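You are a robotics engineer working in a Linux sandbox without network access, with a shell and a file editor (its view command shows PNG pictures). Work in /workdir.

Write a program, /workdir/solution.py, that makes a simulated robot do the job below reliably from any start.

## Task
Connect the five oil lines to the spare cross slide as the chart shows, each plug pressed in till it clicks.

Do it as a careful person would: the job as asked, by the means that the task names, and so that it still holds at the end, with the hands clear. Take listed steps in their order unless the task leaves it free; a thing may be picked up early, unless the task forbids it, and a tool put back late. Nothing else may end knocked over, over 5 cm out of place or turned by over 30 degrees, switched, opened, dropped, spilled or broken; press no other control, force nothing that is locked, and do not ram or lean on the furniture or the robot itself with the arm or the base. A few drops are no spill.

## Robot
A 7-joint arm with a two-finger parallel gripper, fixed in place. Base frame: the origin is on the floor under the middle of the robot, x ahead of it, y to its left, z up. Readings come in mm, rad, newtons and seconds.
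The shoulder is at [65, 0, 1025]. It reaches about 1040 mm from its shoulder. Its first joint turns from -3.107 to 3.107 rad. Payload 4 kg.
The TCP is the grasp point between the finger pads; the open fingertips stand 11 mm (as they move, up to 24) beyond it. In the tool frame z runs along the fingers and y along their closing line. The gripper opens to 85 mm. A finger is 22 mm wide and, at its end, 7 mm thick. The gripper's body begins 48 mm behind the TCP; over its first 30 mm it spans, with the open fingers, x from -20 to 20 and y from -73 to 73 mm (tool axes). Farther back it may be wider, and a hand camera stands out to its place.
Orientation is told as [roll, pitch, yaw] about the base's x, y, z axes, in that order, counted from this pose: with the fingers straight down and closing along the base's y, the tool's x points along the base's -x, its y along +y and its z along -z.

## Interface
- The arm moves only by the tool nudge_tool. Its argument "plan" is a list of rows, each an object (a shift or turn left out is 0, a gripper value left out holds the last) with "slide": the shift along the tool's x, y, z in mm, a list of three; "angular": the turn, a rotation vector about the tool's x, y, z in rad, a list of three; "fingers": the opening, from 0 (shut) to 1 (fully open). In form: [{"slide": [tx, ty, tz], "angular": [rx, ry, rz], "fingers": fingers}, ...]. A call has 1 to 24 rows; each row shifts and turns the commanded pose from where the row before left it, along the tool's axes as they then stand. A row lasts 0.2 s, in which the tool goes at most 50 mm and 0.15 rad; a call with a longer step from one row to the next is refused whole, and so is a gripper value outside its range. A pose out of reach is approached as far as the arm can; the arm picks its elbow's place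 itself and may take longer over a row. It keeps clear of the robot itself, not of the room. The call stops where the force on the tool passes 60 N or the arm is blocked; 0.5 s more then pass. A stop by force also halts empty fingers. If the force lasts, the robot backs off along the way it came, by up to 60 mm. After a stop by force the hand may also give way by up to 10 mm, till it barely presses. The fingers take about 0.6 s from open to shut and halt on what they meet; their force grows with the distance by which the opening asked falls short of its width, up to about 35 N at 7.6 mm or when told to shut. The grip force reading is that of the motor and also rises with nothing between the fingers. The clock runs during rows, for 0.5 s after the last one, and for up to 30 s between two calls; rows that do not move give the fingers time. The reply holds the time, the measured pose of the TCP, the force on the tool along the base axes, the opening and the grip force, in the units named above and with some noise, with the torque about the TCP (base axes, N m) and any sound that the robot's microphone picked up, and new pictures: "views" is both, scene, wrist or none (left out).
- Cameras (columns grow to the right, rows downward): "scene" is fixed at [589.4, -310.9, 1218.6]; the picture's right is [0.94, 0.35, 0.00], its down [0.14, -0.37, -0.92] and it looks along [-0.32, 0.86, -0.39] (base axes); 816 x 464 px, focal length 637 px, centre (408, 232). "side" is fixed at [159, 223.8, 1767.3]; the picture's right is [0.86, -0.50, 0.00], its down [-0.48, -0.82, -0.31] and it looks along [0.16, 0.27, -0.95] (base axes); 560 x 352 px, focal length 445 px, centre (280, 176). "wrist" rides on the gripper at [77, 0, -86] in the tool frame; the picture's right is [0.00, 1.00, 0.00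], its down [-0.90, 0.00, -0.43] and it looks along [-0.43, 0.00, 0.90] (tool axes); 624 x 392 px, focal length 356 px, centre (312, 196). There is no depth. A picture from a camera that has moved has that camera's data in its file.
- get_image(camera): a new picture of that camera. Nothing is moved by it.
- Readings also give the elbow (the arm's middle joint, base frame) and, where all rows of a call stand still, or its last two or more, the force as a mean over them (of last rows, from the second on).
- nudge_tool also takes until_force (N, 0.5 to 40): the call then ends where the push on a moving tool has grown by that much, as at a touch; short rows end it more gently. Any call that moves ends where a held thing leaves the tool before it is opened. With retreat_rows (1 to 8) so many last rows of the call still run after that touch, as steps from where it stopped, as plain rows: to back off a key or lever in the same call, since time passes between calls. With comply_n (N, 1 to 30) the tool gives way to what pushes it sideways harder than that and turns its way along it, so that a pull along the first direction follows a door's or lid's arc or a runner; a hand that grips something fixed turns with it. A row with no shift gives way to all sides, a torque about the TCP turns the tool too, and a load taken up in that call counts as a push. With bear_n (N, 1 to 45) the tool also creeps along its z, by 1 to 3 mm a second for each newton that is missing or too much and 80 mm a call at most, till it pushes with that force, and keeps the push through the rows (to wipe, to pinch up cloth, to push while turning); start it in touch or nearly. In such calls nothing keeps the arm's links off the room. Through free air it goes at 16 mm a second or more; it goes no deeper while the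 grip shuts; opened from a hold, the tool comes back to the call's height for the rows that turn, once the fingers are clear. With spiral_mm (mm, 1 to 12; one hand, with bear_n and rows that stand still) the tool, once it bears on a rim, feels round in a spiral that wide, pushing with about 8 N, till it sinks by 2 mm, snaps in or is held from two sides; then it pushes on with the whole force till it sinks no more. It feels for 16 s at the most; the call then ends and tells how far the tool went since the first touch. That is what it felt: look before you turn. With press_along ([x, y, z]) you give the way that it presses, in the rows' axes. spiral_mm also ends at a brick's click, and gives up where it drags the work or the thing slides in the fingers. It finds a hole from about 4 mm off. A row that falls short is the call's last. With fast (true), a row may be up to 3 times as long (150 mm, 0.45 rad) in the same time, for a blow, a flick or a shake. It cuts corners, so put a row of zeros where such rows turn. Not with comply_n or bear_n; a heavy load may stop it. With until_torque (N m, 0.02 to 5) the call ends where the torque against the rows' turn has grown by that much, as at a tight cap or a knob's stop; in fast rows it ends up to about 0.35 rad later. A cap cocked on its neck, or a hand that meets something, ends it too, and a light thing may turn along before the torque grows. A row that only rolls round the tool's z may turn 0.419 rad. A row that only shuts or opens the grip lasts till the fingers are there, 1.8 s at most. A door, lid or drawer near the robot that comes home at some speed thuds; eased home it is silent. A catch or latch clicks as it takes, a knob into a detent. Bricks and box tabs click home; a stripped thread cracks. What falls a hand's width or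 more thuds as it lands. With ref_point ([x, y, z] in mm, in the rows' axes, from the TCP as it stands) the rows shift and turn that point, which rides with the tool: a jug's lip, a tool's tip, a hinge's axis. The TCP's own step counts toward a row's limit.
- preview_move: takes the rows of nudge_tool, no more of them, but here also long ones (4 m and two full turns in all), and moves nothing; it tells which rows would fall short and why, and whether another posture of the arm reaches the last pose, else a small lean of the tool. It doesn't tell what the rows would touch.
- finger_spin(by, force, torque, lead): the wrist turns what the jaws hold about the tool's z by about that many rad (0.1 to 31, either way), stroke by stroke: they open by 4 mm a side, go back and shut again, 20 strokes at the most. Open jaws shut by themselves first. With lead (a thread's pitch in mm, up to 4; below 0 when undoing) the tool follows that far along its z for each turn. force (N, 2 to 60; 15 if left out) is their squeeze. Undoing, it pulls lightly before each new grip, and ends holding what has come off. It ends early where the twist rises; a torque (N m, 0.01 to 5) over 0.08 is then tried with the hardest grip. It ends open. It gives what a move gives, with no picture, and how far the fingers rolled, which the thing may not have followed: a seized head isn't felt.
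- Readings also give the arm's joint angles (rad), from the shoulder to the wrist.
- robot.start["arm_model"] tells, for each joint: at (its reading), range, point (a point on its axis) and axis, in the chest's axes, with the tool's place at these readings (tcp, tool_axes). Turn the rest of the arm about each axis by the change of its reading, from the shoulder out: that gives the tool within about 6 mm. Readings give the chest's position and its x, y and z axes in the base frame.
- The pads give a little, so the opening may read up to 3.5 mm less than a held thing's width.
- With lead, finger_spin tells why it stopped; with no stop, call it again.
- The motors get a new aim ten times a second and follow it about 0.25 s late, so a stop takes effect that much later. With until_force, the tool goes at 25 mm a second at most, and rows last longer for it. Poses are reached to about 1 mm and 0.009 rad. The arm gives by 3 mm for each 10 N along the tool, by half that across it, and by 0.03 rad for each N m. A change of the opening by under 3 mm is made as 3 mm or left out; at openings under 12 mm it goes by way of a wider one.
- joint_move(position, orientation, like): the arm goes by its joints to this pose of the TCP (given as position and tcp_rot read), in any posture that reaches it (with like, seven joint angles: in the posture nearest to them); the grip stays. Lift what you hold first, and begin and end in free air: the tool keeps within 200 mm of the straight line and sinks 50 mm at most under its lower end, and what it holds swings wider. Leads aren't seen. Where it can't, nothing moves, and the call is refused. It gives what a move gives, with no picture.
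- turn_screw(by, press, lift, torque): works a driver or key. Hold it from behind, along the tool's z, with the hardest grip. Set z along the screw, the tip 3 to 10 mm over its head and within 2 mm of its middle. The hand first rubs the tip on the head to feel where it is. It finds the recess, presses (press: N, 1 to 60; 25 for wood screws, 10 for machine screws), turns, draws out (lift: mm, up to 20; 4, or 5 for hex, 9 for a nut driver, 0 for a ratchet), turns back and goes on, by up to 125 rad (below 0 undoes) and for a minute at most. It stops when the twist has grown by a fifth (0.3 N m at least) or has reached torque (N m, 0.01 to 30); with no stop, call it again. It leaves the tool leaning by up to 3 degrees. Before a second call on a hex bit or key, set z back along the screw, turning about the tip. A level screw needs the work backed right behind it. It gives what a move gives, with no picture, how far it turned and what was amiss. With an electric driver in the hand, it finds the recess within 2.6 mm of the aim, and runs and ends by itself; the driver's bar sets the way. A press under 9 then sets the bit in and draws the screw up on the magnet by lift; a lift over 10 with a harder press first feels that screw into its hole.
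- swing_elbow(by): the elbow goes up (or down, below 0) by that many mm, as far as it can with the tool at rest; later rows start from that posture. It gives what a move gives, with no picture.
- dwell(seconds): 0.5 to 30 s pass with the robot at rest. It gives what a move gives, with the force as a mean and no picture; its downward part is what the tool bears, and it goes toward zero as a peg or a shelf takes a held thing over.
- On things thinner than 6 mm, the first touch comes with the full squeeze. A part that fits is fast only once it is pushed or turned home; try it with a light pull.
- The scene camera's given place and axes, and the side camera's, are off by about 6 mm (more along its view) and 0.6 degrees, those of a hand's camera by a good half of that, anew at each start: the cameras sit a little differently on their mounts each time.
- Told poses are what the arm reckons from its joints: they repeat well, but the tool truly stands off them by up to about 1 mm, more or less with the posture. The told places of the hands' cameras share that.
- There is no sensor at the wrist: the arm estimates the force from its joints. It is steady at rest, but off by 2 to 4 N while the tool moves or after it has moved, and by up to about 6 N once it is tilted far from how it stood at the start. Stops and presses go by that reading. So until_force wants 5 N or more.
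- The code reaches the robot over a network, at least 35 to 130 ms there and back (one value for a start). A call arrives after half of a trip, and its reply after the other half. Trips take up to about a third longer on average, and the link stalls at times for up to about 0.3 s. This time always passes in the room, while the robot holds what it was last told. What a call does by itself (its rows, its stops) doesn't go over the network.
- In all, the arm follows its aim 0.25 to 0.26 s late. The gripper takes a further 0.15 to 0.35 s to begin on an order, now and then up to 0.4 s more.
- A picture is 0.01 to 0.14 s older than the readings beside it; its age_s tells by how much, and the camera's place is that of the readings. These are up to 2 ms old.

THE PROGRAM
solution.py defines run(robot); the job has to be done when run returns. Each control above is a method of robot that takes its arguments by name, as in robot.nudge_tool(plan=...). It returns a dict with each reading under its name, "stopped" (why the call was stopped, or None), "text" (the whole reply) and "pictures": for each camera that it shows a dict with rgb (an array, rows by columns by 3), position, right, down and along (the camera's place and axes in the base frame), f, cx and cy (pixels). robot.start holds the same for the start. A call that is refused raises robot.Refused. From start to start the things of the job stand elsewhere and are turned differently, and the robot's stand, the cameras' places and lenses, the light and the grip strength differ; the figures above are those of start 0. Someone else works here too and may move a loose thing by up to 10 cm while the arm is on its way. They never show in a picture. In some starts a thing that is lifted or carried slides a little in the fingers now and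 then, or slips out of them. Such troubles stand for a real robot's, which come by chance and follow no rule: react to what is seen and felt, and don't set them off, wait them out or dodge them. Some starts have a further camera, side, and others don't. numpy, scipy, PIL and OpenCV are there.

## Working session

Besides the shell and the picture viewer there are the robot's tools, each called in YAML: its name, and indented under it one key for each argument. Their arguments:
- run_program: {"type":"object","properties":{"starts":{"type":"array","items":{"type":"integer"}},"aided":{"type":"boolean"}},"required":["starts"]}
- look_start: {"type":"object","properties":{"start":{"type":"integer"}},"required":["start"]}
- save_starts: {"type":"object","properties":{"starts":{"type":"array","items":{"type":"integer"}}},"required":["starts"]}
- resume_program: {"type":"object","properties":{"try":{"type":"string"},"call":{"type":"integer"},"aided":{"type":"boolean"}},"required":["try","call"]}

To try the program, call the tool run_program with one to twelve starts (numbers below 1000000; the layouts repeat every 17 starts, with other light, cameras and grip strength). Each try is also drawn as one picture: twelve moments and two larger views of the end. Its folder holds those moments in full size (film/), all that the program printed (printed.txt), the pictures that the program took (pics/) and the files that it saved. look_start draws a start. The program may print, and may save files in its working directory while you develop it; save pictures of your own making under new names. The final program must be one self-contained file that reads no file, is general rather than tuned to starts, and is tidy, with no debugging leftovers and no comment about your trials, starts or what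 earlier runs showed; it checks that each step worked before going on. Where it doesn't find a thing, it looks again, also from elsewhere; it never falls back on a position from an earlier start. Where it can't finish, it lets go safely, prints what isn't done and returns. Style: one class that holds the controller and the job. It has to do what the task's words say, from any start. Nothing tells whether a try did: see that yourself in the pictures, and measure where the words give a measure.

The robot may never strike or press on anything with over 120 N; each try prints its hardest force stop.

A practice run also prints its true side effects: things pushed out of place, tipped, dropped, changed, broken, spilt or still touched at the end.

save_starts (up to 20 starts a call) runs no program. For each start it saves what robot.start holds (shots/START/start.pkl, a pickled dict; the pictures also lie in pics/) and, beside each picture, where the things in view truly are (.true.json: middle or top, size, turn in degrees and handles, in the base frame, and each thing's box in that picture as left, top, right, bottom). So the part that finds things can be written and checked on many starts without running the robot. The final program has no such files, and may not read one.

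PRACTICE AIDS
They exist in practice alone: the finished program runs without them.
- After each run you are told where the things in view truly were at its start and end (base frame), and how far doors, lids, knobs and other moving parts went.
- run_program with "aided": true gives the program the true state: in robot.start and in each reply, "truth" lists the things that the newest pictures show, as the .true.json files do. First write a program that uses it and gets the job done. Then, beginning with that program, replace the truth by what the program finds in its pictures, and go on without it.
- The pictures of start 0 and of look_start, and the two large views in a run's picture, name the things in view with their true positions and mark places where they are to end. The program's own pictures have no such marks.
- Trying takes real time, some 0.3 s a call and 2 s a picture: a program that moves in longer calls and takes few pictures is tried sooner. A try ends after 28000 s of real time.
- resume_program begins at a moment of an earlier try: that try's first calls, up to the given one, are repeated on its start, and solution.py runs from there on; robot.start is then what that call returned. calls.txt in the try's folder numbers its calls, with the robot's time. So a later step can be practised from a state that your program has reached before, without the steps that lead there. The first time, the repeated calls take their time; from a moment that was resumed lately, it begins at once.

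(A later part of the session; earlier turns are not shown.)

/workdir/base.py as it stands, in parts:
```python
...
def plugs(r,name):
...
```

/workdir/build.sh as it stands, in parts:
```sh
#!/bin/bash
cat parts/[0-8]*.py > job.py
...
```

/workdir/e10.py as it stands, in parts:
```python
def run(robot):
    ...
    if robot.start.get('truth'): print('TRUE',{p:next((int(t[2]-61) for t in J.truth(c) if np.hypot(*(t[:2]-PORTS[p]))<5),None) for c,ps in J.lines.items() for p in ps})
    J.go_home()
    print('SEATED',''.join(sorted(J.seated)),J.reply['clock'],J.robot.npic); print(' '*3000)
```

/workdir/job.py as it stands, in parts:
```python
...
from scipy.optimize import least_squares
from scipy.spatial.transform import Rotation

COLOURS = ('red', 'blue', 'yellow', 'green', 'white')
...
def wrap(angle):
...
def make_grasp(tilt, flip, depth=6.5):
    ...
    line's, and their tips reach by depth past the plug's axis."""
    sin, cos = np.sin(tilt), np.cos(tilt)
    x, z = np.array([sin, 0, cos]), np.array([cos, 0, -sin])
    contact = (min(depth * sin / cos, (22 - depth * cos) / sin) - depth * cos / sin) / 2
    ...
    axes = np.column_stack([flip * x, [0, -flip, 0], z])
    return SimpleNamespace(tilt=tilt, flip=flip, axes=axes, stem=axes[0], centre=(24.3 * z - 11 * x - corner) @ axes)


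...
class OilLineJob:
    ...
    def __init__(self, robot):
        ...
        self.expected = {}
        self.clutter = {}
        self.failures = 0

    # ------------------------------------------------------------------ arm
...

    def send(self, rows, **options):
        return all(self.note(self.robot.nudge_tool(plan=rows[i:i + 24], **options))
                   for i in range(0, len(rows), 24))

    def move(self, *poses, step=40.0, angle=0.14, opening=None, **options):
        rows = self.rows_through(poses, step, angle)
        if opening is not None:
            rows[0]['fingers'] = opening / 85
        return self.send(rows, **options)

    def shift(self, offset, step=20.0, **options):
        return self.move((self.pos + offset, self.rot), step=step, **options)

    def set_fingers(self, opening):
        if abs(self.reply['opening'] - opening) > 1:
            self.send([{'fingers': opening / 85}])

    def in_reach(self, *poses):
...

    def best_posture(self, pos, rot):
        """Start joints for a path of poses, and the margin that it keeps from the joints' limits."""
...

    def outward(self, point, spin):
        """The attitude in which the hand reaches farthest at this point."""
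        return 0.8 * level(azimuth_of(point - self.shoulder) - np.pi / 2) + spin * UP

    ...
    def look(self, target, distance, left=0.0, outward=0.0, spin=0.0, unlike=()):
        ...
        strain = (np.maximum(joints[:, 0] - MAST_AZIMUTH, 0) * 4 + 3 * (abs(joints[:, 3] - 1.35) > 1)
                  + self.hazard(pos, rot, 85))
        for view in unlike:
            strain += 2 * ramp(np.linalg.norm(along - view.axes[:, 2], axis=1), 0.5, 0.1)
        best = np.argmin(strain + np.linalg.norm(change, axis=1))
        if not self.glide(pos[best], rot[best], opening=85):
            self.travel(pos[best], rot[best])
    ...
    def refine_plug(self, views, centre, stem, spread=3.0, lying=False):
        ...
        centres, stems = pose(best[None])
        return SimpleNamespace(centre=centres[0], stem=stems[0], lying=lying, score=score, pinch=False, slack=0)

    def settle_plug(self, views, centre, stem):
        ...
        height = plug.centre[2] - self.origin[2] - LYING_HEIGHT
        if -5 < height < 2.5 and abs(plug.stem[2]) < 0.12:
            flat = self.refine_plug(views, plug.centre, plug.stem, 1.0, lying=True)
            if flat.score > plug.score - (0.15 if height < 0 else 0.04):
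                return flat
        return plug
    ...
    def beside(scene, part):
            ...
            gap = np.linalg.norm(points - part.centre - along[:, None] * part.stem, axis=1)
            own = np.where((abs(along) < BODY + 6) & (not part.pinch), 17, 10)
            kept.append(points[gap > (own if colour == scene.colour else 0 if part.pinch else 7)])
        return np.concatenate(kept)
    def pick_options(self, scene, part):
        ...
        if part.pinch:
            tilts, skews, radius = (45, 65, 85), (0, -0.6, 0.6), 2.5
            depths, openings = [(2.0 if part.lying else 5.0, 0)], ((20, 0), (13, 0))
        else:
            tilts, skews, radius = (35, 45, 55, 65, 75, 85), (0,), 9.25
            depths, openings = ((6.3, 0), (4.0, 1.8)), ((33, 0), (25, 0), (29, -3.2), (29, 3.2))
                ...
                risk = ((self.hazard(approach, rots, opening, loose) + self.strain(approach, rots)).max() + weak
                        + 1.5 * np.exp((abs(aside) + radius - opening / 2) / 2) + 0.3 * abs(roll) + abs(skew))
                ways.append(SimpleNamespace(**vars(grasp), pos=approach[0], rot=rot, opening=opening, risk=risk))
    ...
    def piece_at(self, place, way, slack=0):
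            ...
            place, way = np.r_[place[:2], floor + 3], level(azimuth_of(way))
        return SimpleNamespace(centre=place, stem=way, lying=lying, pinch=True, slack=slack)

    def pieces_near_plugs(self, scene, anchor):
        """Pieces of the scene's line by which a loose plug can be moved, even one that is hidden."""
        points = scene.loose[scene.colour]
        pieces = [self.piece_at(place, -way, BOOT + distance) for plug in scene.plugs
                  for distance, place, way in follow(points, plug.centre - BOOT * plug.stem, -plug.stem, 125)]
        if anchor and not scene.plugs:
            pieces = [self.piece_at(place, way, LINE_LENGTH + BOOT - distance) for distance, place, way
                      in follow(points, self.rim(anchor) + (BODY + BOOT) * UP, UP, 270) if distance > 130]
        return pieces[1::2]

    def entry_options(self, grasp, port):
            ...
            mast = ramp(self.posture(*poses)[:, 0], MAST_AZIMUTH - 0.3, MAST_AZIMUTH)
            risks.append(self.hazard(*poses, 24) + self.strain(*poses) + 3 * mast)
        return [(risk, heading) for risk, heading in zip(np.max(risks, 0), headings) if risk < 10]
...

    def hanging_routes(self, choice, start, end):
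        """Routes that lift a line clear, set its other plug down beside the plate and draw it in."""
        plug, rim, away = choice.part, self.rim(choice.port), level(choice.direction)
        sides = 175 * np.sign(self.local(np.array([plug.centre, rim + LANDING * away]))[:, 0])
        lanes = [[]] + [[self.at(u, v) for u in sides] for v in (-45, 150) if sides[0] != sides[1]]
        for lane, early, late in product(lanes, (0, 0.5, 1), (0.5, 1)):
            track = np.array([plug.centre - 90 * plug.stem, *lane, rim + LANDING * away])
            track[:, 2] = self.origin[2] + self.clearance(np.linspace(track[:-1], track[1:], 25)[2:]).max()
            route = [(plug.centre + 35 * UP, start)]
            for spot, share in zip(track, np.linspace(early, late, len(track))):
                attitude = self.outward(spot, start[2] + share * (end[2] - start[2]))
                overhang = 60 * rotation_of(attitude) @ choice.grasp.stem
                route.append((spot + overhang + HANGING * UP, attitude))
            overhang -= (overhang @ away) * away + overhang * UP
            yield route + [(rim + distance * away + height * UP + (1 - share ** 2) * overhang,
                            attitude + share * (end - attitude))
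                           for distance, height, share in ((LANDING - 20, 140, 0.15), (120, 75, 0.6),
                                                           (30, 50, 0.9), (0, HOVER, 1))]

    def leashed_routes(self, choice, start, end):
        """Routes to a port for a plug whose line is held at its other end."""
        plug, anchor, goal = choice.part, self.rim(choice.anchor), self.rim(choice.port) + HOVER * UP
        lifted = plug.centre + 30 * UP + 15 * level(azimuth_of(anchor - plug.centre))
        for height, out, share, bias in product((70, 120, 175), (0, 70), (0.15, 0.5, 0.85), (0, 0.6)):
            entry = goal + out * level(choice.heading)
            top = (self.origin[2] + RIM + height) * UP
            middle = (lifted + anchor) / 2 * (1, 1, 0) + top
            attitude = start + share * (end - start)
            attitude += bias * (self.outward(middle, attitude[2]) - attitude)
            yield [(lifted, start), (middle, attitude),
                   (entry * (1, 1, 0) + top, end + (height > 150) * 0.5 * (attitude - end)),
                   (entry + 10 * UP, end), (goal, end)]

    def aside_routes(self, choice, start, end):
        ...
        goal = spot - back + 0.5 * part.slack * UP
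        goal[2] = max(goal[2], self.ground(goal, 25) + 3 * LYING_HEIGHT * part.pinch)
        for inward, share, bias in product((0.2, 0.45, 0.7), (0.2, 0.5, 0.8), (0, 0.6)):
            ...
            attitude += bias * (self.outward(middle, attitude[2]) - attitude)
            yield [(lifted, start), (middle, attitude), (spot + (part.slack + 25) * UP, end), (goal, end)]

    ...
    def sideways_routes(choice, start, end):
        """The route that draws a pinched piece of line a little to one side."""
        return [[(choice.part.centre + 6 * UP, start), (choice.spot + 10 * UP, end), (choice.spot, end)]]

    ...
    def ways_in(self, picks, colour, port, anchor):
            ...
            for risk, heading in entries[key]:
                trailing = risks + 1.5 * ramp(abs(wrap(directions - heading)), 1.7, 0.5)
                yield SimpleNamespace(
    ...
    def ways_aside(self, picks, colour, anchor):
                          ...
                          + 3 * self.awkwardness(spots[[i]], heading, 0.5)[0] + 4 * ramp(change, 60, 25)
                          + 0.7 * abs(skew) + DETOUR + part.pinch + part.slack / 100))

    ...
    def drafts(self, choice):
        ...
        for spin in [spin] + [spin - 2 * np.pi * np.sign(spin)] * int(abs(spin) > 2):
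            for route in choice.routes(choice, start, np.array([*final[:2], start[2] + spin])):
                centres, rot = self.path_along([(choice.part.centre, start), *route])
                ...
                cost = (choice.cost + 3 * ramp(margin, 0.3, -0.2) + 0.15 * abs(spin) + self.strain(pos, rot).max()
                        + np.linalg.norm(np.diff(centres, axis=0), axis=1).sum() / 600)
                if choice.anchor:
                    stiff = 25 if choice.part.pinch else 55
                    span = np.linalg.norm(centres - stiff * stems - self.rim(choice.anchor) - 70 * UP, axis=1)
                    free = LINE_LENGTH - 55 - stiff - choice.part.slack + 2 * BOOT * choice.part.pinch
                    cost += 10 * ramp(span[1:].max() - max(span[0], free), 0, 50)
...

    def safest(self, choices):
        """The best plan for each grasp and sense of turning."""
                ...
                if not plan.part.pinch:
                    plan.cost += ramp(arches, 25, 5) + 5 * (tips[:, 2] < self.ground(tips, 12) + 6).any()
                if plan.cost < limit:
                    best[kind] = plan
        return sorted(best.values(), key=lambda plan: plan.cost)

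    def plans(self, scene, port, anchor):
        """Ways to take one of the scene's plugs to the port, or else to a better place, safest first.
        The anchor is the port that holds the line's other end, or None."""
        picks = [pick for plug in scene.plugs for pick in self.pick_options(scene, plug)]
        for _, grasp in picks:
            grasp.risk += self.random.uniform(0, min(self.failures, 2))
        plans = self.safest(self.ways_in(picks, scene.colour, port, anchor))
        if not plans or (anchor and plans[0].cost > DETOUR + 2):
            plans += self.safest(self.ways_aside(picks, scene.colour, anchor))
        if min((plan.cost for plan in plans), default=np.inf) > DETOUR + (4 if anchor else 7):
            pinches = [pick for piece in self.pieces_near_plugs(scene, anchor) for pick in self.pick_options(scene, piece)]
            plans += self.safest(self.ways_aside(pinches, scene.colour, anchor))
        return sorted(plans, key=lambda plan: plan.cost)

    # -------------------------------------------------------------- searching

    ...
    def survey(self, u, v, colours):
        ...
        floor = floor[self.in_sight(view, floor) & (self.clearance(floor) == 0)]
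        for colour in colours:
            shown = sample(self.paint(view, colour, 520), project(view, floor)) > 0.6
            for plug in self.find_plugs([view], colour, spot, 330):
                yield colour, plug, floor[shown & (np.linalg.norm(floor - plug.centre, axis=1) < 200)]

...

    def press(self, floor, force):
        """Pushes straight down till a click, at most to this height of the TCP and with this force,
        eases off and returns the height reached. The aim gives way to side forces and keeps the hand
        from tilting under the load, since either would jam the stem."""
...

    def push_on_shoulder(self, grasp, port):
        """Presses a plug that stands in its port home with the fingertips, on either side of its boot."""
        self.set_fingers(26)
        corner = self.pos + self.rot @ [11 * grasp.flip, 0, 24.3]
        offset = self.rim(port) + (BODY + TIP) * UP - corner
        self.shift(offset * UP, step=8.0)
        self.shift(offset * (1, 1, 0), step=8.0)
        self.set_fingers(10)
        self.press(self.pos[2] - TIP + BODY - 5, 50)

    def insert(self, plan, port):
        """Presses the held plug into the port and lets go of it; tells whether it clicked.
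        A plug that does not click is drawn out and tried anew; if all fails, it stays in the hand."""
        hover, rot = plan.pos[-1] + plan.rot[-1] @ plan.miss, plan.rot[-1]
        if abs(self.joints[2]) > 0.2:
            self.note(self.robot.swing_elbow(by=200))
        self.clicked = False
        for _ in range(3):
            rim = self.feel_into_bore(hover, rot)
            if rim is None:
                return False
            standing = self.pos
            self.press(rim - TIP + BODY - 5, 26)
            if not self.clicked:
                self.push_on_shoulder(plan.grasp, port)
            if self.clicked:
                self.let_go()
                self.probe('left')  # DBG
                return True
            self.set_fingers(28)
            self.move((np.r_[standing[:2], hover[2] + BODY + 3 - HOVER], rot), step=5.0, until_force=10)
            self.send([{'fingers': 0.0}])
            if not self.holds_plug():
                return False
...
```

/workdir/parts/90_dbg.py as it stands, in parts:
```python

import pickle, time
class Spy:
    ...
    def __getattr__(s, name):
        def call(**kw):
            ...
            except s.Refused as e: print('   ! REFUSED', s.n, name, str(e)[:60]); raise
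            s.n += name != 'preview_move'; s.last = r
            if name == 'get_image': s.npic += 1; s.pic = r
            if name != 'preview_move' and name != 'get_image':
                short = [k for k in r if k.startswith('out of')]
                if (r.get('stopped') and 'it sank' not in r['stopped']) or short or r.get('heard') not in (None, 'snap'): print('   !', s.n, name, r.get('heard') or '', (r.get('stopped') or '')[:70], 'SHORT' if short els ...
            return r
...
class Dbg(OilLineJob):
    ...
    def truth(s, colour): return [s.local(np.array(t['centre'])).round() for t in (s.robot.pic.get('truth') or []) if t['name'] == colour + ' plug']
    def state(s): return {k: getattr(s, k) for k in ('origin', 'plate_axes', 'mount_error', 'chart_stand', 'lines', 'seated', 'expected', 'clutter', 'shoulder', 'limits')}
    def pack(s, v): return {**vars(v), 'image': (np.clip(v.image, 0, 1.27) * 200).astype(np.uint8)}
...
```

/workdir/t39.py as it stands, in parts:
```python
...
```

View /workdir/tmp/m1.png

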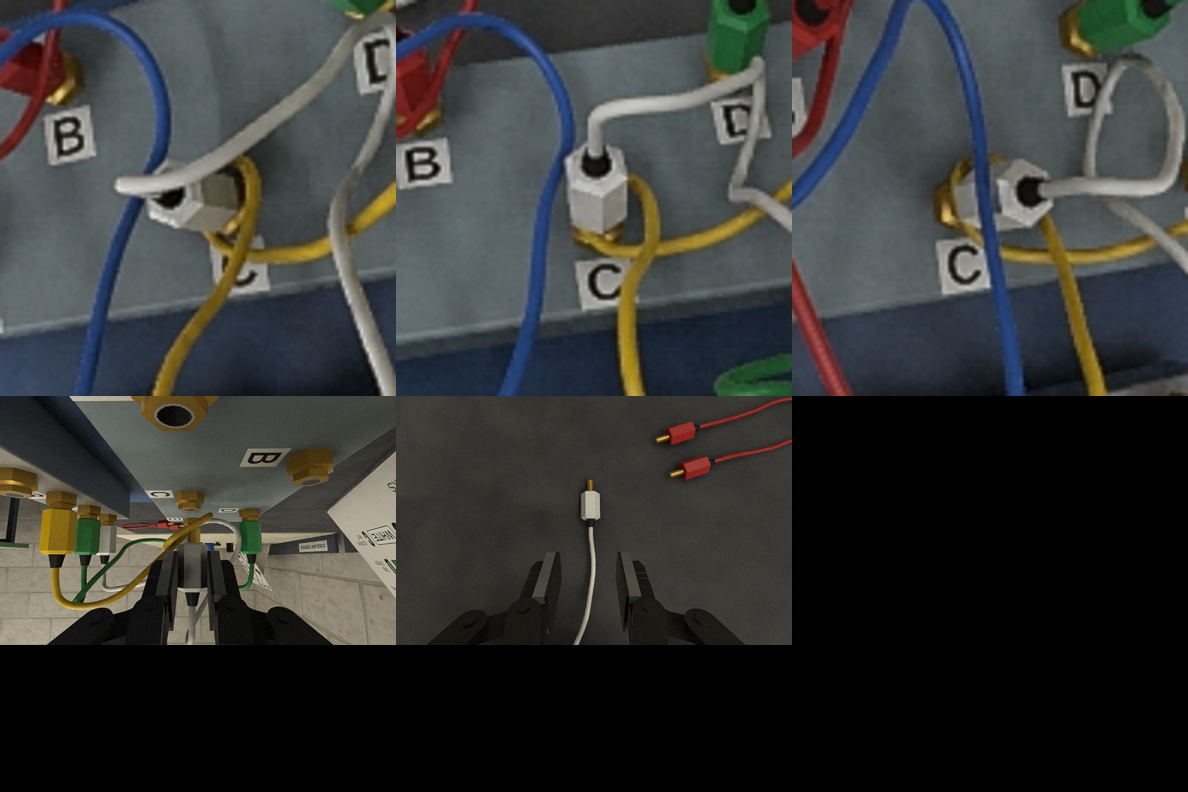

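```bash
cd /workdir
cp -r parts parts_030
cat > p6.py <<'E'
from ed import *
# posture
method('send','''    def send(self, rows, **options):
        return self.note(self.robot.nudge_tool(plan=rows, **options))''')
method('move','''    def move(self, *poses, step=40.0, angle=0.14, opening=None, **options):
        """Goes through the poses; on a long way, it keeps the elbow from drifting toward the mast."""
        rows = self.rows_through(poses, step, angle)
        if opening is not None:
            rows[0]['fingers'] = opening / 85
        while rows:
            if len(rows) > 2 and self.joints[0] > MAST_AZIMUTH and self.joints[2] > 0.2:
                self.note(self.robot.swing_elbow(by=200))
            count = 8 if self.joints[0] > MAST_AZIMUTH - 0.5 else 16
            if not self.send(rows[:count], **options):
                return False
            rows = rows[count:]
        return True''')
method('glide','''    def glide(self, pos, rot, steady=False, **options):
        """Goes straight to a pose if the whole way is in reach and clear; tells whether it did.
        To be steady, the arm has to be in its best posture already and the wrist has to stay bent."""
        share = np.linspace(0, 1, 13)[:, None]
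        way = (self.pos + share * (pos - self.pos),
               self.rot @ turn(share * Rotation.from_matrix(self.rot.T @ rot).as_rotvec()))
        joints, margin = self.best_posture(*way)
        if steady and (abs(joints - self.joints).max() > 0.6 or self.drift(*way).max() > 0.5):
            return False
        way = way[0][1:], way[1][1:]
        return (margin > 0.08 and self.hazard(*way, 85).max() < 0.5
                and self.in_reach(*zip(*way)) and self.move((pos, rot), **options))''')
sub('''    def best_posture(self, pos, rot):''','''    def drift(self, pos, rot):
        """For each tool pose, from 0 to 1, the risk that a straight wrist drags the elbow to the mast."""
        joints = self.posture(pos, rot)
        return ramp(joints[:, 5], 0.45, 0.2) * ramp(joints[:, 0], 0.2, 0.8)

    def best_posture(self, pos, rot):''')
sub('''                  + self.hazard(pos, rot, 85))
''','''                  + self.hazard(pos, rot, 85) + self.drift(pos, rot))
''')
sub("if not self.glide(pos[best], rot[best], opening=85):","if not self.glide(pos[best], rot[best], steady=True, opening=85):")
sub("risks.append(self.hazard(*poses, 24) + self.strain(*poses) + 3 * mast)","risks.append(self.hazard(*poses, 24) + self.strain(*poses) + 3 * mast + self.drift(*poses))")
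sub('''                        + np.linalg.norm(np.diff(centres, axis=0), axis=1).sum() / 600)
''','''                        + self.drift(pos, rot).max() + np.linalg.norm(np.diff(centres, axis=0), axis=1).sum() / 600
                        + flaw)
''')
sub("for route in choice.routes(choice, start, np.array([*final[:2], start[2] + spin])):","for flaw, route in choice.routes(choice, start, np.array([*final[:2], start[2] + spin])):")
method('hanging_routes','''    def hanging_routes(self, choice, start, end):
        """Routes that lift a line clear, set its other plug down beside the plate and draw it in.
        Each comes with a flaw: unless the boot points along the trail on the way down, the line loops
        round the far side of the port and drags its plug up to the plate."""
        plug, rim, away = choice.part, self.rim(choice.port), level(choice.direction)
        sides = 175 * np.sign(self.local(np.array([plug.centre, rim + LANDING * away]))[:, 0])
        lanes = [[]] + [[self.at(u, v) for u in sides] for v in (-45, 150) if sides[0] != sides[1]]
        askew = wrap(choice.direction + np.pi - choice.heading)
        for lane, early, straighten in product(lanes, (0, 0.5, 1), (0.8, 0.4, 0)):
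            track = np.array([plug.centre - 90 * plug.stem, *lane, rim + LANDING * away])
            track[:, 2] = self.origin[2] + self.clearance(np.linspace(track[:-1], track[1:], 25)[2:]).max()
            route = [(plug.centre + 35 * UP, start)]
            for spot, share in zip(track, np.linspace(early, 1, len(track))):
                attitude = self.outward(spot, start[2] + share * (end[2] + straighten * askew - start[2]))
                overhang = 60 * rotation_of(attitude) @ choice.grasp.stem
                route.append((spot + overhang + HANGING * UP, attitude))
            overhang -= (overhang @ away) * away + overhang * UP
            for distance, height, share, spun in ((LANDING - 20, 140, 0.15, 0), (120, 75, 0.6, 0.35),
                                                  (30, 50, 0.9, 0.9), (0, HOVER, 1, 1)):
                route.append((rim + distance * away + height * UP + (1 - share ** 2) * overhang,
                              attitude + (share, share, spun) * (end - attitude)))
            yield 3 * ramp((1 - straighten) * abs(askew), 0.5, 1.8), route''')
method('leashed_routes','''    def leashed_routes(self, choice, start, end):
        """Routes to a port for a plug whose line is held at its other end."""
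        plug, anchor, goal = choice.part, self.rim(choice.anchor), self.rim(choice.port) + HOVER * UP
        lifted = plug.centre + 30 * UP + 15 * level(azimuth_of(anchor - plug.centre))
        entries = [goal] + [goal + 60 * level(choice.heading + skew) for skew in (0, -0.8, 0.8)]
        for height, entry, share, bias in product((70, 120, 175), entries, (0.15, 0.5, 0.85), (0, 0.6)):
            top = (self.origin[2] + RIM + height) * UP
            middle = (lifted + anchor) / 2 * (1, 1, 0) + top
            attitude = start + share * (end - start)
            attitude += bias * (self.outward(middle, attitude[2]) - attitude)
            yield 0, [(lifted, start), (middle, attitude),
                      (entry * (1, 1, 0) + top, end + (height > 150) * 0.5 * (attitude - end)),
                      (entry + 10 * UP, end), (goal, end)]''')
sub("            yield [(lifted, start), (middle, attitude), (spot +","            yield 0, [(lifted, start), (middle, attitude), (spot +")
sub("        return [[(choice.part.centre + 6 * UP, start), (choice.spot + 10 * UP, end), (choice.spot, end)]]","        yield 0, [(choice.part.centre + 6 * UP, start), (choice.spot + 10 * UP, end), (choice.spot, end)]")
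sub("trailing = risks + 1.5 * ramp(abs(wrap(directions - heading)), 1.7, 0.5)","trailing = risks + 1.5 * ramp(abs(wrap(directions - heading)), 2.0, 0.5)")
# strands
sub('''                    plan.cost += ramp(arches, 25, 5) + 5 * (tips[:, 2] < self.ground(tips, 12) + 6).any()
''','''                    plan.cost += ramp(arches, 25, 5) + 5 * (tips[:, 2] < self.ground(tips, 12) + 6).any()
                    plan.cost += 3 * ramp(self.strand_gap(plan.tips), 16, 6)
''')
sub('''    def safest(self, choices):''','''    def strand_gap(self, tips):
        """How near a plug's stem comes, on its way, to the other lines that were seen round the port."""
        track = np.linspace(tips[:-1], tips[1:], 8).reshape(-1, 3) + 5 * UP
        if len(self.strands) < 4:
            return np.inf
        return cKDTree(self.strands).query(track, [4])[0].min()

    def safest(self, choices):''')
sub("from scipy.spatial.transform import Rotation\n","from scipy.spatial import cKDTree\nfrom scipy.spatial.transform import Rotation\n")
sub("        self.clutter = {}\n","        self.clutter = {}\n        self.strands = np.zeros((0, 3))\n")
sub('''        for colour in colours:
            offsets = loose[colour] - self.rim(port)
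            near = offsets[(np.hypot(*offsets.T[:2]) < 16) & (abs(offsets[:, 2] - 6) < 14)]
''','''        points = np.concatenate([loose[colour] for colour in colours])
        self.strands = points[points[:, 2] > self.rim(port)[2] + 4]
        for colour in colours:
            offsets = loose[colour] - self.rim(port)
            near = offsets[(np.hypot(*offsets.T[:2]) < 16) & (abs(offsets[:, 2] - 10) < 18)]
''')
sub("'clutter', 'shoulder'","'clutter', 'strands', 'shoulder'")
# flat plugs
sub('''        if -5 < height < 2.5 and abs(plug.stem[2]) < 0.12:
            flat = self.refine_plug(views, plug.centre, plug.stem, 1.0, lying=True)
            if flat.score > plug.score - (0.15 if height < 0 else 0.04):
''','''        if height < 2.5 and abs(plug.stem[2]) < 0.12 - min(height, 0) / 20:
            flat = self.refine_plug(views, plug.centre, plug.stem, 1.0, lying=True)
            if flat.score > plug.score - (0.15 - height / 40 if height < 0 else 0.04):
''')
# reversed grasps, more skew
sub('''    sin, cos = np.sin(tilt), np.cos(tilt)
''','''    sin, cos = np.sin(tilt), abs(np.cos(tilt))
''')
sub('''    return SimpleNamespace(tilt=tilt, flip=flip, axes=axes, stem=axes[0], centre=(24.3 * z - 11 * x - corner) @ axes)
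''','''    centre = (24.3 * z - 11 * x - corner) @ axes
    axes[:2] *= np.sign(np.cos(tilt))
    return SimpleNamespace(tilt=tilt, flip=flip, axes=axes, stem=axes[0], centre=centre)
''')
sub("(45, 65, 85), (0, -0.6, 0.6), 2.5","(45, 65, 85, 125), (0, -0.5, 0.5, -0.9, 0.9), 2.5")
sub("((20, 0), (13, 0))","((20, 0), (13, 0), (30, 0))")
sub("(35, 45, 55, 65, 75, 85), (0,), 9.25","(35, 45, 55, 65, 75, 85, 125), (0,), 9.25")
sub('''+ 1.5 * np.exp((abs(aside) + radius - opening / 2) / 2) + 0.3 * abs(roll) + abs(skew))''','''+ 1.5 * np.exp((abs(aside) + radius + 7 * abs(skew) - opening / 2) / 2)
                        + 0.3 * abs(roll) + abs(skew))''')
method('plans','''    def plans(self, scene, port, anchor):
        """Ways to take one of the scene's plugs to the port, or else to a better place, safest first.
        The anchor is the port that holds the line's other end, or None."""
        picks = [pick for plug in scene.plugs for pick in self.pick_options(scene, plug)]
        for _, grasp in picks:
            grasp.risk += self.random.uniform(0, min(self.failures, 2))
        plans = self.safest(self.ways_in(picks, scene.colour, port, anchor))
        if plans and (plans[0].cost < DETOUR + 2 if anchor else plans[0].grasp.risk < 3):
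            return plans
        pinches = [pick for piece in self.pieces_near_plugs(scene, anchor) for pick in self.pick_options(scene, piece)]
        asides = [plan for ways in (picks, pinches) for plan in self.safest(self.ways_aside(ways, scene.colour, anchor))]
        if plans and not anchor:
            for plan in asides:
                plan.cost += plans[0].cost - plans[0].grasp.risk - DETOUR
        return sorted(plans + asides, key=lambda plan: plan.cost)''')
# shoulder
method('push_on_shoulder','''    def push_on_shoulder(self, grasp, port):
        """Presses a plug that stands in its port with the fingertips, on either side of its boot.
        Tells whether it clicked and stayed down, which it does not with a line caught under it."""
        self.set_fingers(26)
        corner = self.pos + self.rot @ [11 * grasp.flip, 0, 24.3]
        offset = self.rim(port) + (BODY + TIP) * UP - corner
        self.shift(offset * UP, step=8.0)
        self.shift(offset * (1, 1, 0), step=8.0)
        self.set_fingers(10)
        home = self.pos[2] - TIP + BODY
        before = self.touch(home - 5, 8)
        self.press(home - 5, 50)
        self.shift(6 * UP, step=3.0)
        after = self.touch(home - 5, 8)
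        print(f' shoulder {before - home:.1f} {after - home:.1f};', end='')  # DBG
        return self.clicked and before - after > 2 and after - home < 2.2''')
sub('''    def press(self, floor, force):
        """Pushes straight down till a click, at most to this height of the TCP and with this force,
        eases off and returns the height reached.''','''    def touch(self, floor, force):
        """Like a press, but it goes on after an earlier click."""
        clicked, self.clicked = self.clicked, False
        reached = self.press(floor, force)
        self.clicked |= clicked
        return reached

    def press(self, floor, force):
        """Pushes straight down till a click, at most to this height of the TCP and with this force,
        eases off and returns the height reached.''')
method('insert','''    def insert(self, plan, port):
        """Presses the held plug into the port and lets go of it; tells whether it went home.
        A plug that does not is drawn out again and stays in the hand."""
        hover, rot = plan.pos[-1] + plan.rot[-1] @ plan.miss, plan.rot[-1]
        if abs(self.joints[2]) > 0.2:
            self.note(self.robot.swing_elbow(by=200))
        self.clicked = False
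        rim = self.feel_into_bore(hover, rot)
        if rim is None:
            return False
        standing = self.pos
        self.press(rim - TIP + BODY - 5, 26)
        if self.clicked or self.push_on_shoulder(plan.grasp, port):
            self.let_go()
            self.probe('left')  # DBG
            return True
        self.probe('DRAWN')  # DBG
        self.set_fingers(28)
        self.move((np.r_[standing[:2], hover[2] + BODY + 3 - HOVER], rot), step=5.0, until_force=10)
        self.send([{'fingers': 0.0}])
        if self.holds_plug():
            self.shift((hover - self.pos) * UP, step=3.0)
        return False''')
# joint log
sub("s.n += name != 'preview_move'; s.last = r\n","s.n += name != 'preview_move'; s.last = r\n            if name not in ('preview_move', 'get_image'): s.log.append((s.n, name, len(kw.get('plan', ())), r['joint angles'], r['position'], r['tcp_rot'], (r.get('stopped') or '')[:90], [f.name for f in traceback.extract_stack()[-7:-1]]))\n")
sub("import pickle, time","import pickle, time, traceback")
sub("np.round(r['joint angles'], 1) if short else '')","np.round(r['joint angles'], 1) if short or 'blocked' in str(r.get('stopped')) else '')")
E
python p6.py && sed -i "s/    J.go_home()/    J.go_home(); pickle.dump(J.robot.log,open('joints.pkl','wb'))/" e10.py && ./build.sh e10.py && cat > t40.py <<'E'
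from dv import *
from t22 import show
import re
from multiprocessing import Pool
def one(a):
    run,st,call,port=a; J,sc,d=scene(run,call,st); t=time.time(); pl=J.plans(sc,port,d['anchor'])
    if not pl: return f'{st}:{call}:{port} NO PLAN'
    q=pl[0]; f=''
    if q.port and not q.anchor:
        k=np.argmax(np.where(np.arange(len(q.pos))>0,1,0)*(q.tips[:,2]>J.origin[2]+250)*np.arange(len(q.pos))); 
        y=q.rot[k][:,1]*-q.grasp.flip; f=f'land {dd(azimuth_of(np.cross(y,UP)))}'
    return f'{st}:{call}:{port} {time.time()-t:.0f}s c{q.cost:.1f} r{q.grasp.risk:.1f} {"" if q.port else "ASIDE"+"P"*q.part.pinch} t{np.degrees(q.grasp.tilt):.0f}/{q.grasp.flip} h{dd(getattr(q,"heading",-np.pi/4))} tr{dd(q.direction)} sp{np.degrees(q.spin):.0f} dr{J.drift(q.pos,q.rot).max():.1f} {f}'
def cases(run,ports):
    for d in sorted(glob.glob(f'runs/{run:03d}_*')):
        seen=set()
        for m in re.finditer(r'# \d+ t=\d+ \w+->(\w)\n(?:.*!.*\n)* +(\d+) saw',open(d+'/printed.txt').read()):
            if m[1] in ports and m[1] not in seen: seen.add(m[1]); yield run,int(d.split('start')[1]),int(m[2]),m[1]
if __name__=='__main__':
    with Pool(os.cpu_count()) as p: print(*p.map(one,sorted(cases(int(sys.argv[1]),sys.argv[2]),key=lambda c:c[3])),sep='\n')
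E
nproc; OMP_NUM_THREADS=1 python t40.py 30 E2B1
```

```text
2
70:711:1 3s c5.5 r3.0  t55/1 h-180 tr81 sp-1 dr0.3 
75:844:1 24s c10.1 r2.1 ASIDEP t125/1 h0 tr-165 sp-35 dr0.0 
77:711:1 2s c4.8 r0.7  t75/-1 h-165 tr81 sp24 dr0.0 
79:595:1 18s c7.0 r0.0 ASIDEP t65/1 h0 tr180 sp33 dr0.0 
80:643:1 NO PLAN
81:654:1 5s c5.9 r0.1 ASIDEP t65/1 h0 tr150 sp-12 dr0.0 
82:1041:1 NO PLAN
84:842:1 3s c5.2 r0.4  t85/-1 h-165 tr81 sp8 dr0.0 
70:496:2 2s c5.1 r0.7  t55/1 h165 tr165 sp92 dr0.8 land 21
75:463:2 2s c8.6 r1.1  t55/-1 h-150 tr165 sp-230 dr1.0 land -45
77:405:2 14s c6.9 r0.7 ASIDEP t85/1 h0 tr150 sp62 dr0.0 
79:409:2 2s c6.2 r0.7  t55/1 h165 tr165 sp75 dr1.0 land 18
80:451:2 2s c8.7 r0.7  t65/1 h-120 tr165 sp128 dr0.9 land -72
81:465:2 2s c6.8 r0.7  t35/1 h150 tr165 sp49 dr1.0 land 10
82:779:2 2s c6.4 r0.5  t45/-1 h-105 tr165 sp-193 dr1.0 land -40
84:591:2 2s c6.0 r1.5  t45/1 h150 tr165 sp82 dr1.0 land 13
70:568:B 4s c7.7 r0.9  t45/1 h-165 tr-165 sp72 dr0.6 land 59
75:525:B 4s c8.9 r0.8  t55/1 h15 tr-165 sp-73 dr0.8 land 6
77:548:B 5s c7.4 r0.6  t45/-1 h-105 tr165 sp188 dr1.0 land -41
79:471:B 4s c7.1 r1.1  t45/-1 h-120 tr180 sp128 dr1.0 land -33
80:522:B 5s c9.2 r1.9  t45/-1 h-105 tr165 sp151 dr0.7 land -41
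81:528:B 4s c8.4 r0.9  t65/-1 h-135 tr150 sp152 dr0.2 land -55
82:886:B 5s c9.0 r0.7  t45/-1 h-105 tr-165 sp172 dr1.0 land -19
84:668:B 4s c7.1 r0.7  t45/-1 h-120 tr180 sp167 dr1.0 land -33
70:24:E 2s c3.7 r1.3  t65/-1 h-180 tr15 sp114 dr0.1 land -158
75:31:E 2s c5.2 r0.7  t55/-1 h165 tr0 sp64 dr0.5 land 172
77:24:E 2s c3.2 r0.8  t45/-1 h150 tr30 sp60 dr0.4 land -152
79:24:E 2s c3.8 r0.7  t45/-1 h165 tr0 sp74 dr0.2 land 173
80:24:E 2s c4.2 r1.1  t65/-1 h-180 tr15 sp64 dr0.2 land -158
81:24:E 2s c3.9 r0.7  t45/-1 h165 tr15 sp75 dr0.7 land -175
82:24:E 2s c3.6 r0.7  t55/1 h-120 tr15 sp182 dr0.7 land -131
84:24:E 2s c3.0 r0.8  t45/1 h150 tr15 sp41 dr0.1 land -164
```

```bash
cd /workdir && cat > p7.py <<'E'
from ed import *
sub('''    def outward(self, point, spin):
        """The attitude in which the hand reaches farthest at this point."""
        return 0.8 * level''','''    def outward(self, point, spin, lean=0.8):
        """The attitude in which the hand leans away from the shoulder at this point, to reach far."""
        return lean * level''')
sub("for lane, early, straighten in product(lanes, (0, 0.5, 1), (0.8, 0.4, 0)):","for lane, early, straighten, lean in product(lanes, (0, 0.5, 1), (0.8, 0.4, 0), (0.8, 0.4)):")
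sub("attitude = self.outward(spot, start[2] + share * (end[2] + straighten * askew - start[2]))","attitude = self.outward(spot, start[2] + share * (end[2] + straighten * askew - start[2]), lean)")
E
python p7.py; ./build.sh e10.py; cat > t41.py <<'E'
from dv import *
from t22 import show
for a in sys.argv[1:]:
    run,st,call,port=a.split(':'); J,sc,d=scene(int(run),int(call),int(st)); anchor=d['anchor']
    for part in sc.plugs+J.pieces_near_plugs(sc,anchor):
        picks=J.pick_options(sc,part); ch=sorted(J.ways_aside(picks,sc.colour,anchor),key=lambda c:c.cost); dr=[x for c in ch[:10] for x in J.drafts(c)]
        print(part.slack,J.local(part.centre).round(),dd(azimuth_of(part.stem)),part.lying,[(round(np.degrees(g.tilt)),round(float(g.risk),1)) for _,g in picks if g.flip>0],[round(float(c.cost),1) for c in ch[:1]],round(float(min([x.cost for x in dr],default=99)),1))
    grid([zoom(v,sc.plugs[0].centre,130,1.5) if 0 else zoom(v,sc.plugs[0].centre+30*J.plate_axes[:,0],100,2) for v in sc.views],3)
E
python t41.py 30:80:643:1 30:82:1041:1
```

```text
0 [-118.  177.    8.] 174 True [] [] 99.0
54.0 [-64. 174.   8.] -170 False [] [] 99.0
70.0 [-47. 174.  10.] -179 False [] [] 99.0
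86.0 [-32. 174.   9.] -180 False [] [] 99.0
0 [-170.  151.    8.] -152 True [] [] 99.0
38.0 [-136.  167.    9.] -158 False [] [] 99.0
54.0 [-120.  173.    8.] -160 False [] [] 99.0
70.0 [-106.  179.    8.] -158 False [] [] 99.0
86.0 [-92. 186.   8.] -154 False [] [] 99.0
102.0 [-78. 193.   8.] -151 False [] [] 99.0
118.0 [-64. 201.   3.] -152 True [] [] 99.0
134.0 [-49. 207.   3.] -157 True [] [] 99.0
```

```bash
cd /workdir && cat > t42.py <<'E'
from dv import *
J,sc,d=scene(30,1041,82); print(J.chart_stand, np.hypot(*(J.origin-J.shoulder)[:2]))
P=J.pieces_near_plugs(sc,'B')
for part in (sc.plugs[0],P[1],P[5]):
  for tilt,skew in ((125,0),(125,.9),(140,0),(140,.9),(45,-.9)):
    g=make_grasp(np.radians(tilt),1,2.0 if part.pinch else 4); pos,rot=tool_poses(g,part.centre,[azimuth_of(part.stem)+skew,-np.arcsin(part.stem[2]),0]); ap=pos-np.array([[0],[40],[100]])*rot[:,2]; R=np.array([rot]*3)
    cs=J.chart_stand; J.chart_stand=None; h0=J.hazard(ap,R,20); J.chart_stand=cs
    print(part.slack,tilt,skew,'haz',J.hazard(ap,R,20).round(1),h0.round(1),'strain',J.strain(ap,R).round(1),(rot[:,2]@J.plate_axes).round(2))
E
python t42.py
```

```text
[ 17.84 216.66  17.51] 544.8280440016159
0 125 0 haz [0.1 0.  0. ] [0.1 0.  0. ] strain [10. 10. 10.] [ 0.51  0.27 -0.82]
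0 125 0.9 haz [0.2 0.  0. ] [0.2 0.  0. ] strain [0. 0. 0.] [ 0.1   0.56 -0.82]
0 140 0 haz [0.1 0.  0. ] [0.1 0.  0. ] strain [10. 10. 10.] [ 0.67  0.36 -0.64]
0 140 0.9 haz [11.  0.  0.] [11.  0.  0.] strain [0. 0. 0.] [ 0.14  0.75 -0.64]
0 45 -0.9 haz [12.8 12.9  1.5] [12.8 12.9  1.5] strain [0. 0. 0.] [-0.65  0.28 -0.71]
54.0 125 0 haz [11.  0.  0.] [11.  0.  0.] strain [10. 10. 10.] [ 0.49  0.18 -0.85]
54.0 125 0.9 haz [11.6  1.6  1.1] [11.6  1.6  1.1] strain [0. 0. 0.] [ 0.16  0.5  -0.85]
54.0 140 0 haz [11.  0.  0.] [11.  0.  0.] strain [10. 10. 10.] [ 0.68  0.25 -0.69]
54.0 140 0.9 haz [12.5 12.6  0. ] [12.5 12.6  0. ] strain [0. 0. 0.] [ 0.23  0.69 -0.69]
54.0 45 -0.9 haz [13.  13.  14.8] [13.  13.  14.8] strain [0. 0. 0.] [-0.64  0.39 -0.67]
118.0 125 0 haz [11.6  0.4  0. ] [11.6  0.   0. ] strain [3.1 2.7 7. ] [ 0.51  0.27 -0.82]
118.0 125 0.9 haz [13.  12.9  3.7] [13.  12.9  3.7] strain [0. 0. 0.] [ 0.11  0.56 -0.82]
118.0 140 0 haz [11. 11.  0.] [11.  0.  0.] strain [ 4.6  4.3 10. ] [ 0.68  0.36 -0.64]
118.0 140 0.9 haz [12.5 12.3 13.7] [12.5 12.3 13.7] strain [0. 0. 0.] [ 0.14  0.75 -0.64]
118.0 45 -0.9 haz [12.6 12.7  1.9] [12.6 12.7  1.9] strain [0. 0. 0.] [-0.65  0.29 -0.71]
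```

View /workdir/tmp/m1.png

```text
The path /workdir/tmp/m1.png does not exist. Please provide a valid path.
```

```bash
cd /workdir && cat > p8.py <<'E'
from ed import *
sub('''            tilts, skews, radius = (45, 65, 85, 125), (0, -0.5, 0.5, -0.9, 0.9), 2.5
            depths, openings = [(2.0 if part.lying else 5.0, 0)], ((20, 0), (13, 0), (30, 0))
        else:
            tilts, skews, radius = (35, 45, 55, 65, 75, 85, 125), (0,), 9.25
''','''            tilts, skews = (45, 65, 85, 125), (0, -0.5, 0.5, -0.9, 0.9)
            depths = [(min(part.radius - 0.5, 5.0) if part.lying else 5.0, 0)]
            openings = [(2 * part.radius + play, 0) for play in (15, 8, 25)]
        else:
            tilts, skews = (35, 45, 55, 65, 75, 85), (0,)
''')
sub("abs(aside) + radius + 7","abs(aside) + part.radius + 7")
sub("lying=lying, pinch=True, slack=slack)","lying=lying, radius=2.5, pinch=True, slack=slack)")
sub("        return SimpleNamespace(centre=centres[0], stem=stems[0], lying=lying, score=score, pinch=False, slack=0)","        return SimpleNamespace(centre=centres[0], stem=stems[0], lying=lying, radius=9.25, pinch=False, slack=0,\n                               score=score)")
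method('pieces_near_plugs','''    def pieces_near_plugs(self, scene, anchor):
        """Pieces of the scene's line by which a loose plug can be moved, even one that is hidden,
        and the plugs themselves as things that may be pinched askew."""
        points = scene.loose[scene.colour]
        pieces = [self.piece_at(place, -way, BOOT + distance) for plug in scene.plugs
                  for distance, place, way in follow(points, plug.centre - BOOT * plug.stem, -plug.stem, 125)]
        if anchor and not scene.plugs:
            pieces = [self.piece_at(place, way, LINE_LENGTH + BOOT - distance) for distance, place, way
                      in follow(points, self.rim(anchor) + (BODY + BOOT) * UP, UP, 270) if distance > 130]
        return pieces[1::2] + [SimpleNamespace(**{**vars(plug), 'pinch': True}) for plug in scene.plugs]''')
sub('''            own = np.where((abs(along) < BODY + 6) & (not part.pinch), 17, 10)
            kept.append(points[gap > (own if colour == scene.colour else 0 if part.pinch else 7)])''','''            own = np.where(abs(along) < BODY + 6, part.radius + 7.5, 10)
            kept.append(points[gap > (own if colour == scene.colour else part.radius - 2.5)])''')
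sub('''                    stiff = 25 if choice.part.pinch else 55
''','''                    stiff = 25 if choice.part.slack else 55
''')
sub("free = LINE_LENGTH - 55 - stiff - choice.part.slack + 2 * BOOT * choice.part.pinch","free = LINE_LENGTH - 55 - stiff - choice.part.slack + 2 * BOOT * bool(choice.part.slack)")
sub("3 * LYING_HEIGHT * part.pinch)","3 * LYING_HEIGHT * bool(part.slack))")
sub("+ DETOUR + part.pinch + part.slack / 100))","+ DETOUR + part.pinch + part.slack / 100))")
E
python p8.py; ./build.sh e10.py; OMP_NUM_THREADS=1 python t40.py 30 1;  OMP_NUM_THREADS=1 python t40.py 30 25 | cut -c1-70
```

```text
70:711:1 3s c5.5 r3.0  t55/1 h-180 tr81 sp-1 dr0.3 
75:844:1 27s c10.1 r2.1 ASIDEP t125/1 h0 tr-165 sp-35 dr0.0 
77:711:1 2s c4.8 r0.7  t75/-1 h-165 tr81 sp24 dr0.0 
79:595:1 22s c7.0 r0.0 ASIDEP t65/1 h0 tr180 sp33 dr0.0 
80:643:1 NO PLAN
81:654:1 5s c5.9 r0.1 ASIDEP t65/1 h0 tr150 sp-12 dr0.0 
82:1041:1 35s c12.8 r3.7 ASIDEP t65/1 h0 tr180 sp23 dr0.0 
84:842:1 3s c5.2 r0.4  t85/-1 h-165 tr81 sp8 dr0.0 
70:496:2 3s c4.4 r0.7  t45/1 h165 tr165 sp92 dr0.2 land 21
75:463:2 3s c7.6 r1.1  t55/-1 h-150 tr165 sp-230 dr0.1 land -43
77:405:2 16s c9.2 r0.7 ASIDEP t85/1 h0 tr150 sp62 dr0.0 
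79:409:2 3s c6.1 r0.7  t55/1 h165 tr165 sp75 dr0.9 land 20
80:451:2 2s c8.1 r0.7  t65/1 h-120 tr165 sp128 dr0.3 land -76
81:465:2 3s c6.2 r0.7  t35/1 h150 tr165 sp49 dr0.5 land 16
82:779:2 3s c5.7 r0.7  t45/-1 h-105 tr165 sp-193 dr0.3 land -35
84:591:2 3s c4.9 r1.5  t45/1 h150 tr165 sp82 dr0.0 land 17
70:337:5 8s c4.2 r0.7  t45/-1 h-75 tr15 sp-145 dr0.0 land -145
75:316:5 8s c6.6 r0.7  t45/-1 h-45 tr15 sp-158 dr1.0 land -139
77:281:5 8s c7.9 r1.4  t65/1 h-45 tr30 sp-166 dr0.7 land -89
79:271:5 21s c6.9 r0.5 ASIDEP t85/1 h0 tr145 sp51 dr0.0 
80:318:5 8s c4.7 r0.7  t45/-1 h-60 tr15 sp-154 dr0.2 land -142
81:281:5 6s c4.9 r0.7  t45/-1 h-30 tr30 sp-118 dr0.0 land -125
82:377:5 20s c7.4 r0.5 ASIDEP t65/1 h0 tr154 sp59 dr0.0 
84:310:5 27s c7.2 r0.2 ASIDEP t85/1 h0 tr-147 sp138 dr0.0 
```

```bash
cd /workdir && cat > t43.py <<'E'
from dv import *
ims=[]
for a in sys.argv[1:]:
    run,st,call=a.split(':'); J,sc,d=scene(int(run),int(call),int(st)); P=np.mean([p.centre for p in sc.plugs],0)
    print(a,[(J.local(p.centre).round(),p.lying,[round(float(g.risk),1) for _,g in J.pick_options(sc,p) if g.flip>0]) for p in sc.plugs])
    ims+=[overlay(sc.views[1],sc.plugs,P,80,2.5),overlay(sc.views[1],[],P,80,2.5,pts=np.concatenate([J.beside(sc,sc.plugs[0])])[::2])]
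grid(ims,4 if len(ims)>6 else 3 if 0 else 4)
E
python t43.py 30:79:271 30:82:377 30:84:310 30:77:405
```

```text
30:79:271 [(array([-342.,   42.,    8.]), True, [6.2, 6.6, 6.6, 5.3, 5.3, 5.5]), (array([-302.,   50.,    8.]), True, [5.2, 5.2, 5.2, 5.2, 5.2, 5.2])]
30:82:377 [(array([-315.,  145.,    8.]), True, [6.1, 5.9, 5.2, 5.2, 5.2]), (array([-279.,  143.,    8.]), True, [5.7, 5.3, 5.3, 5.2, 5.2])]
30:84:310 [(array([-318.,  142.,    8.]), True, [5.7, 5.2, 5.2, 5.2, 5.2, 5.2]), (array([-291.,  136.,    8.]), True, [5.6, 5.2, 5.3, 5.6, 5.4, 5.6])]
30:77:405 [(array([-170.,   83.,    8.]), True, [8.7, 9.2, 8.9, 7.5, 8.6]), (array([-191.,   84.,    8.]), True, [5.8, 5.9, 5.5, 5.5, 5.5, 6.2])]
```

View /workdir/tmp/m1.png

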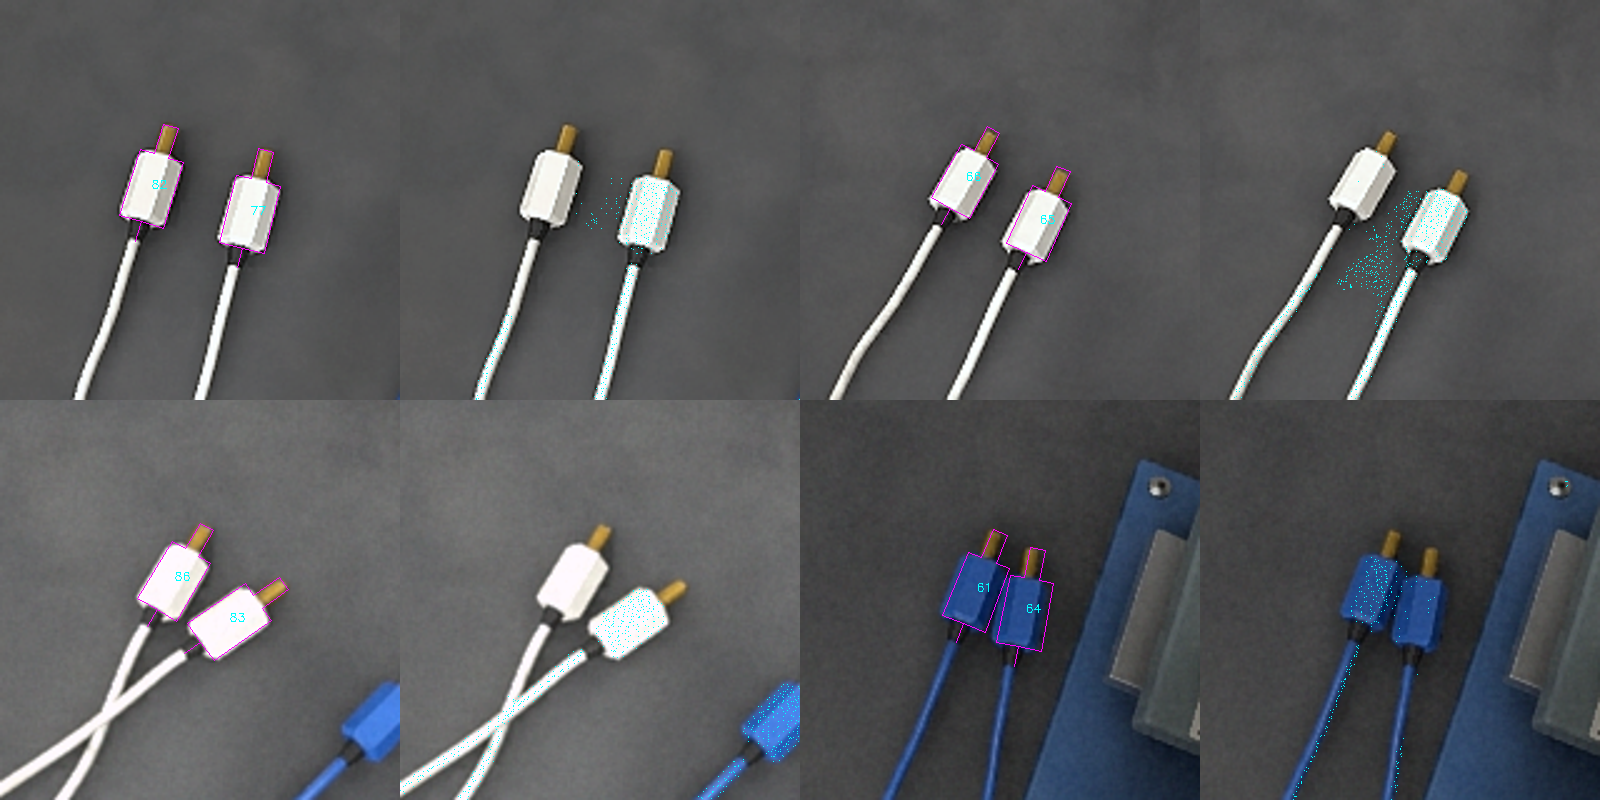

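```bash
cd /workdir && cat > t44.py <<'E'
from dv import *
J,sc,d=scene(30,377,82); P=np.mean([p.centre for p in sc.plugs],0)
for c,pts in sc.loose.items():
    q=pts[np.linalg.norm((pts-P)[:,:2],axis=1)<8]; print(c,len(pts),len(q),np.percentile(q[:,2]-J.origin[2],[0,25,50,75,100]) if len(q) else '')
ims=[]
for v in sc.views:
    m=J.paint(v,'white',np.linalg.norm(P-v.place)); ims.append(overlay(v,[],P,80,2.5,maps=np.dstack([m>.45,0*m]).astype(float),pts=sc.loose['white'][::4]))
grid(ims,3)
E
python t44.py
```

```text
red 0 0 
blue 451 0 
yellow 62 0 
green 0 0 
white 4345 110 [ 0.    2.25  4.87  9.   26.25]
```

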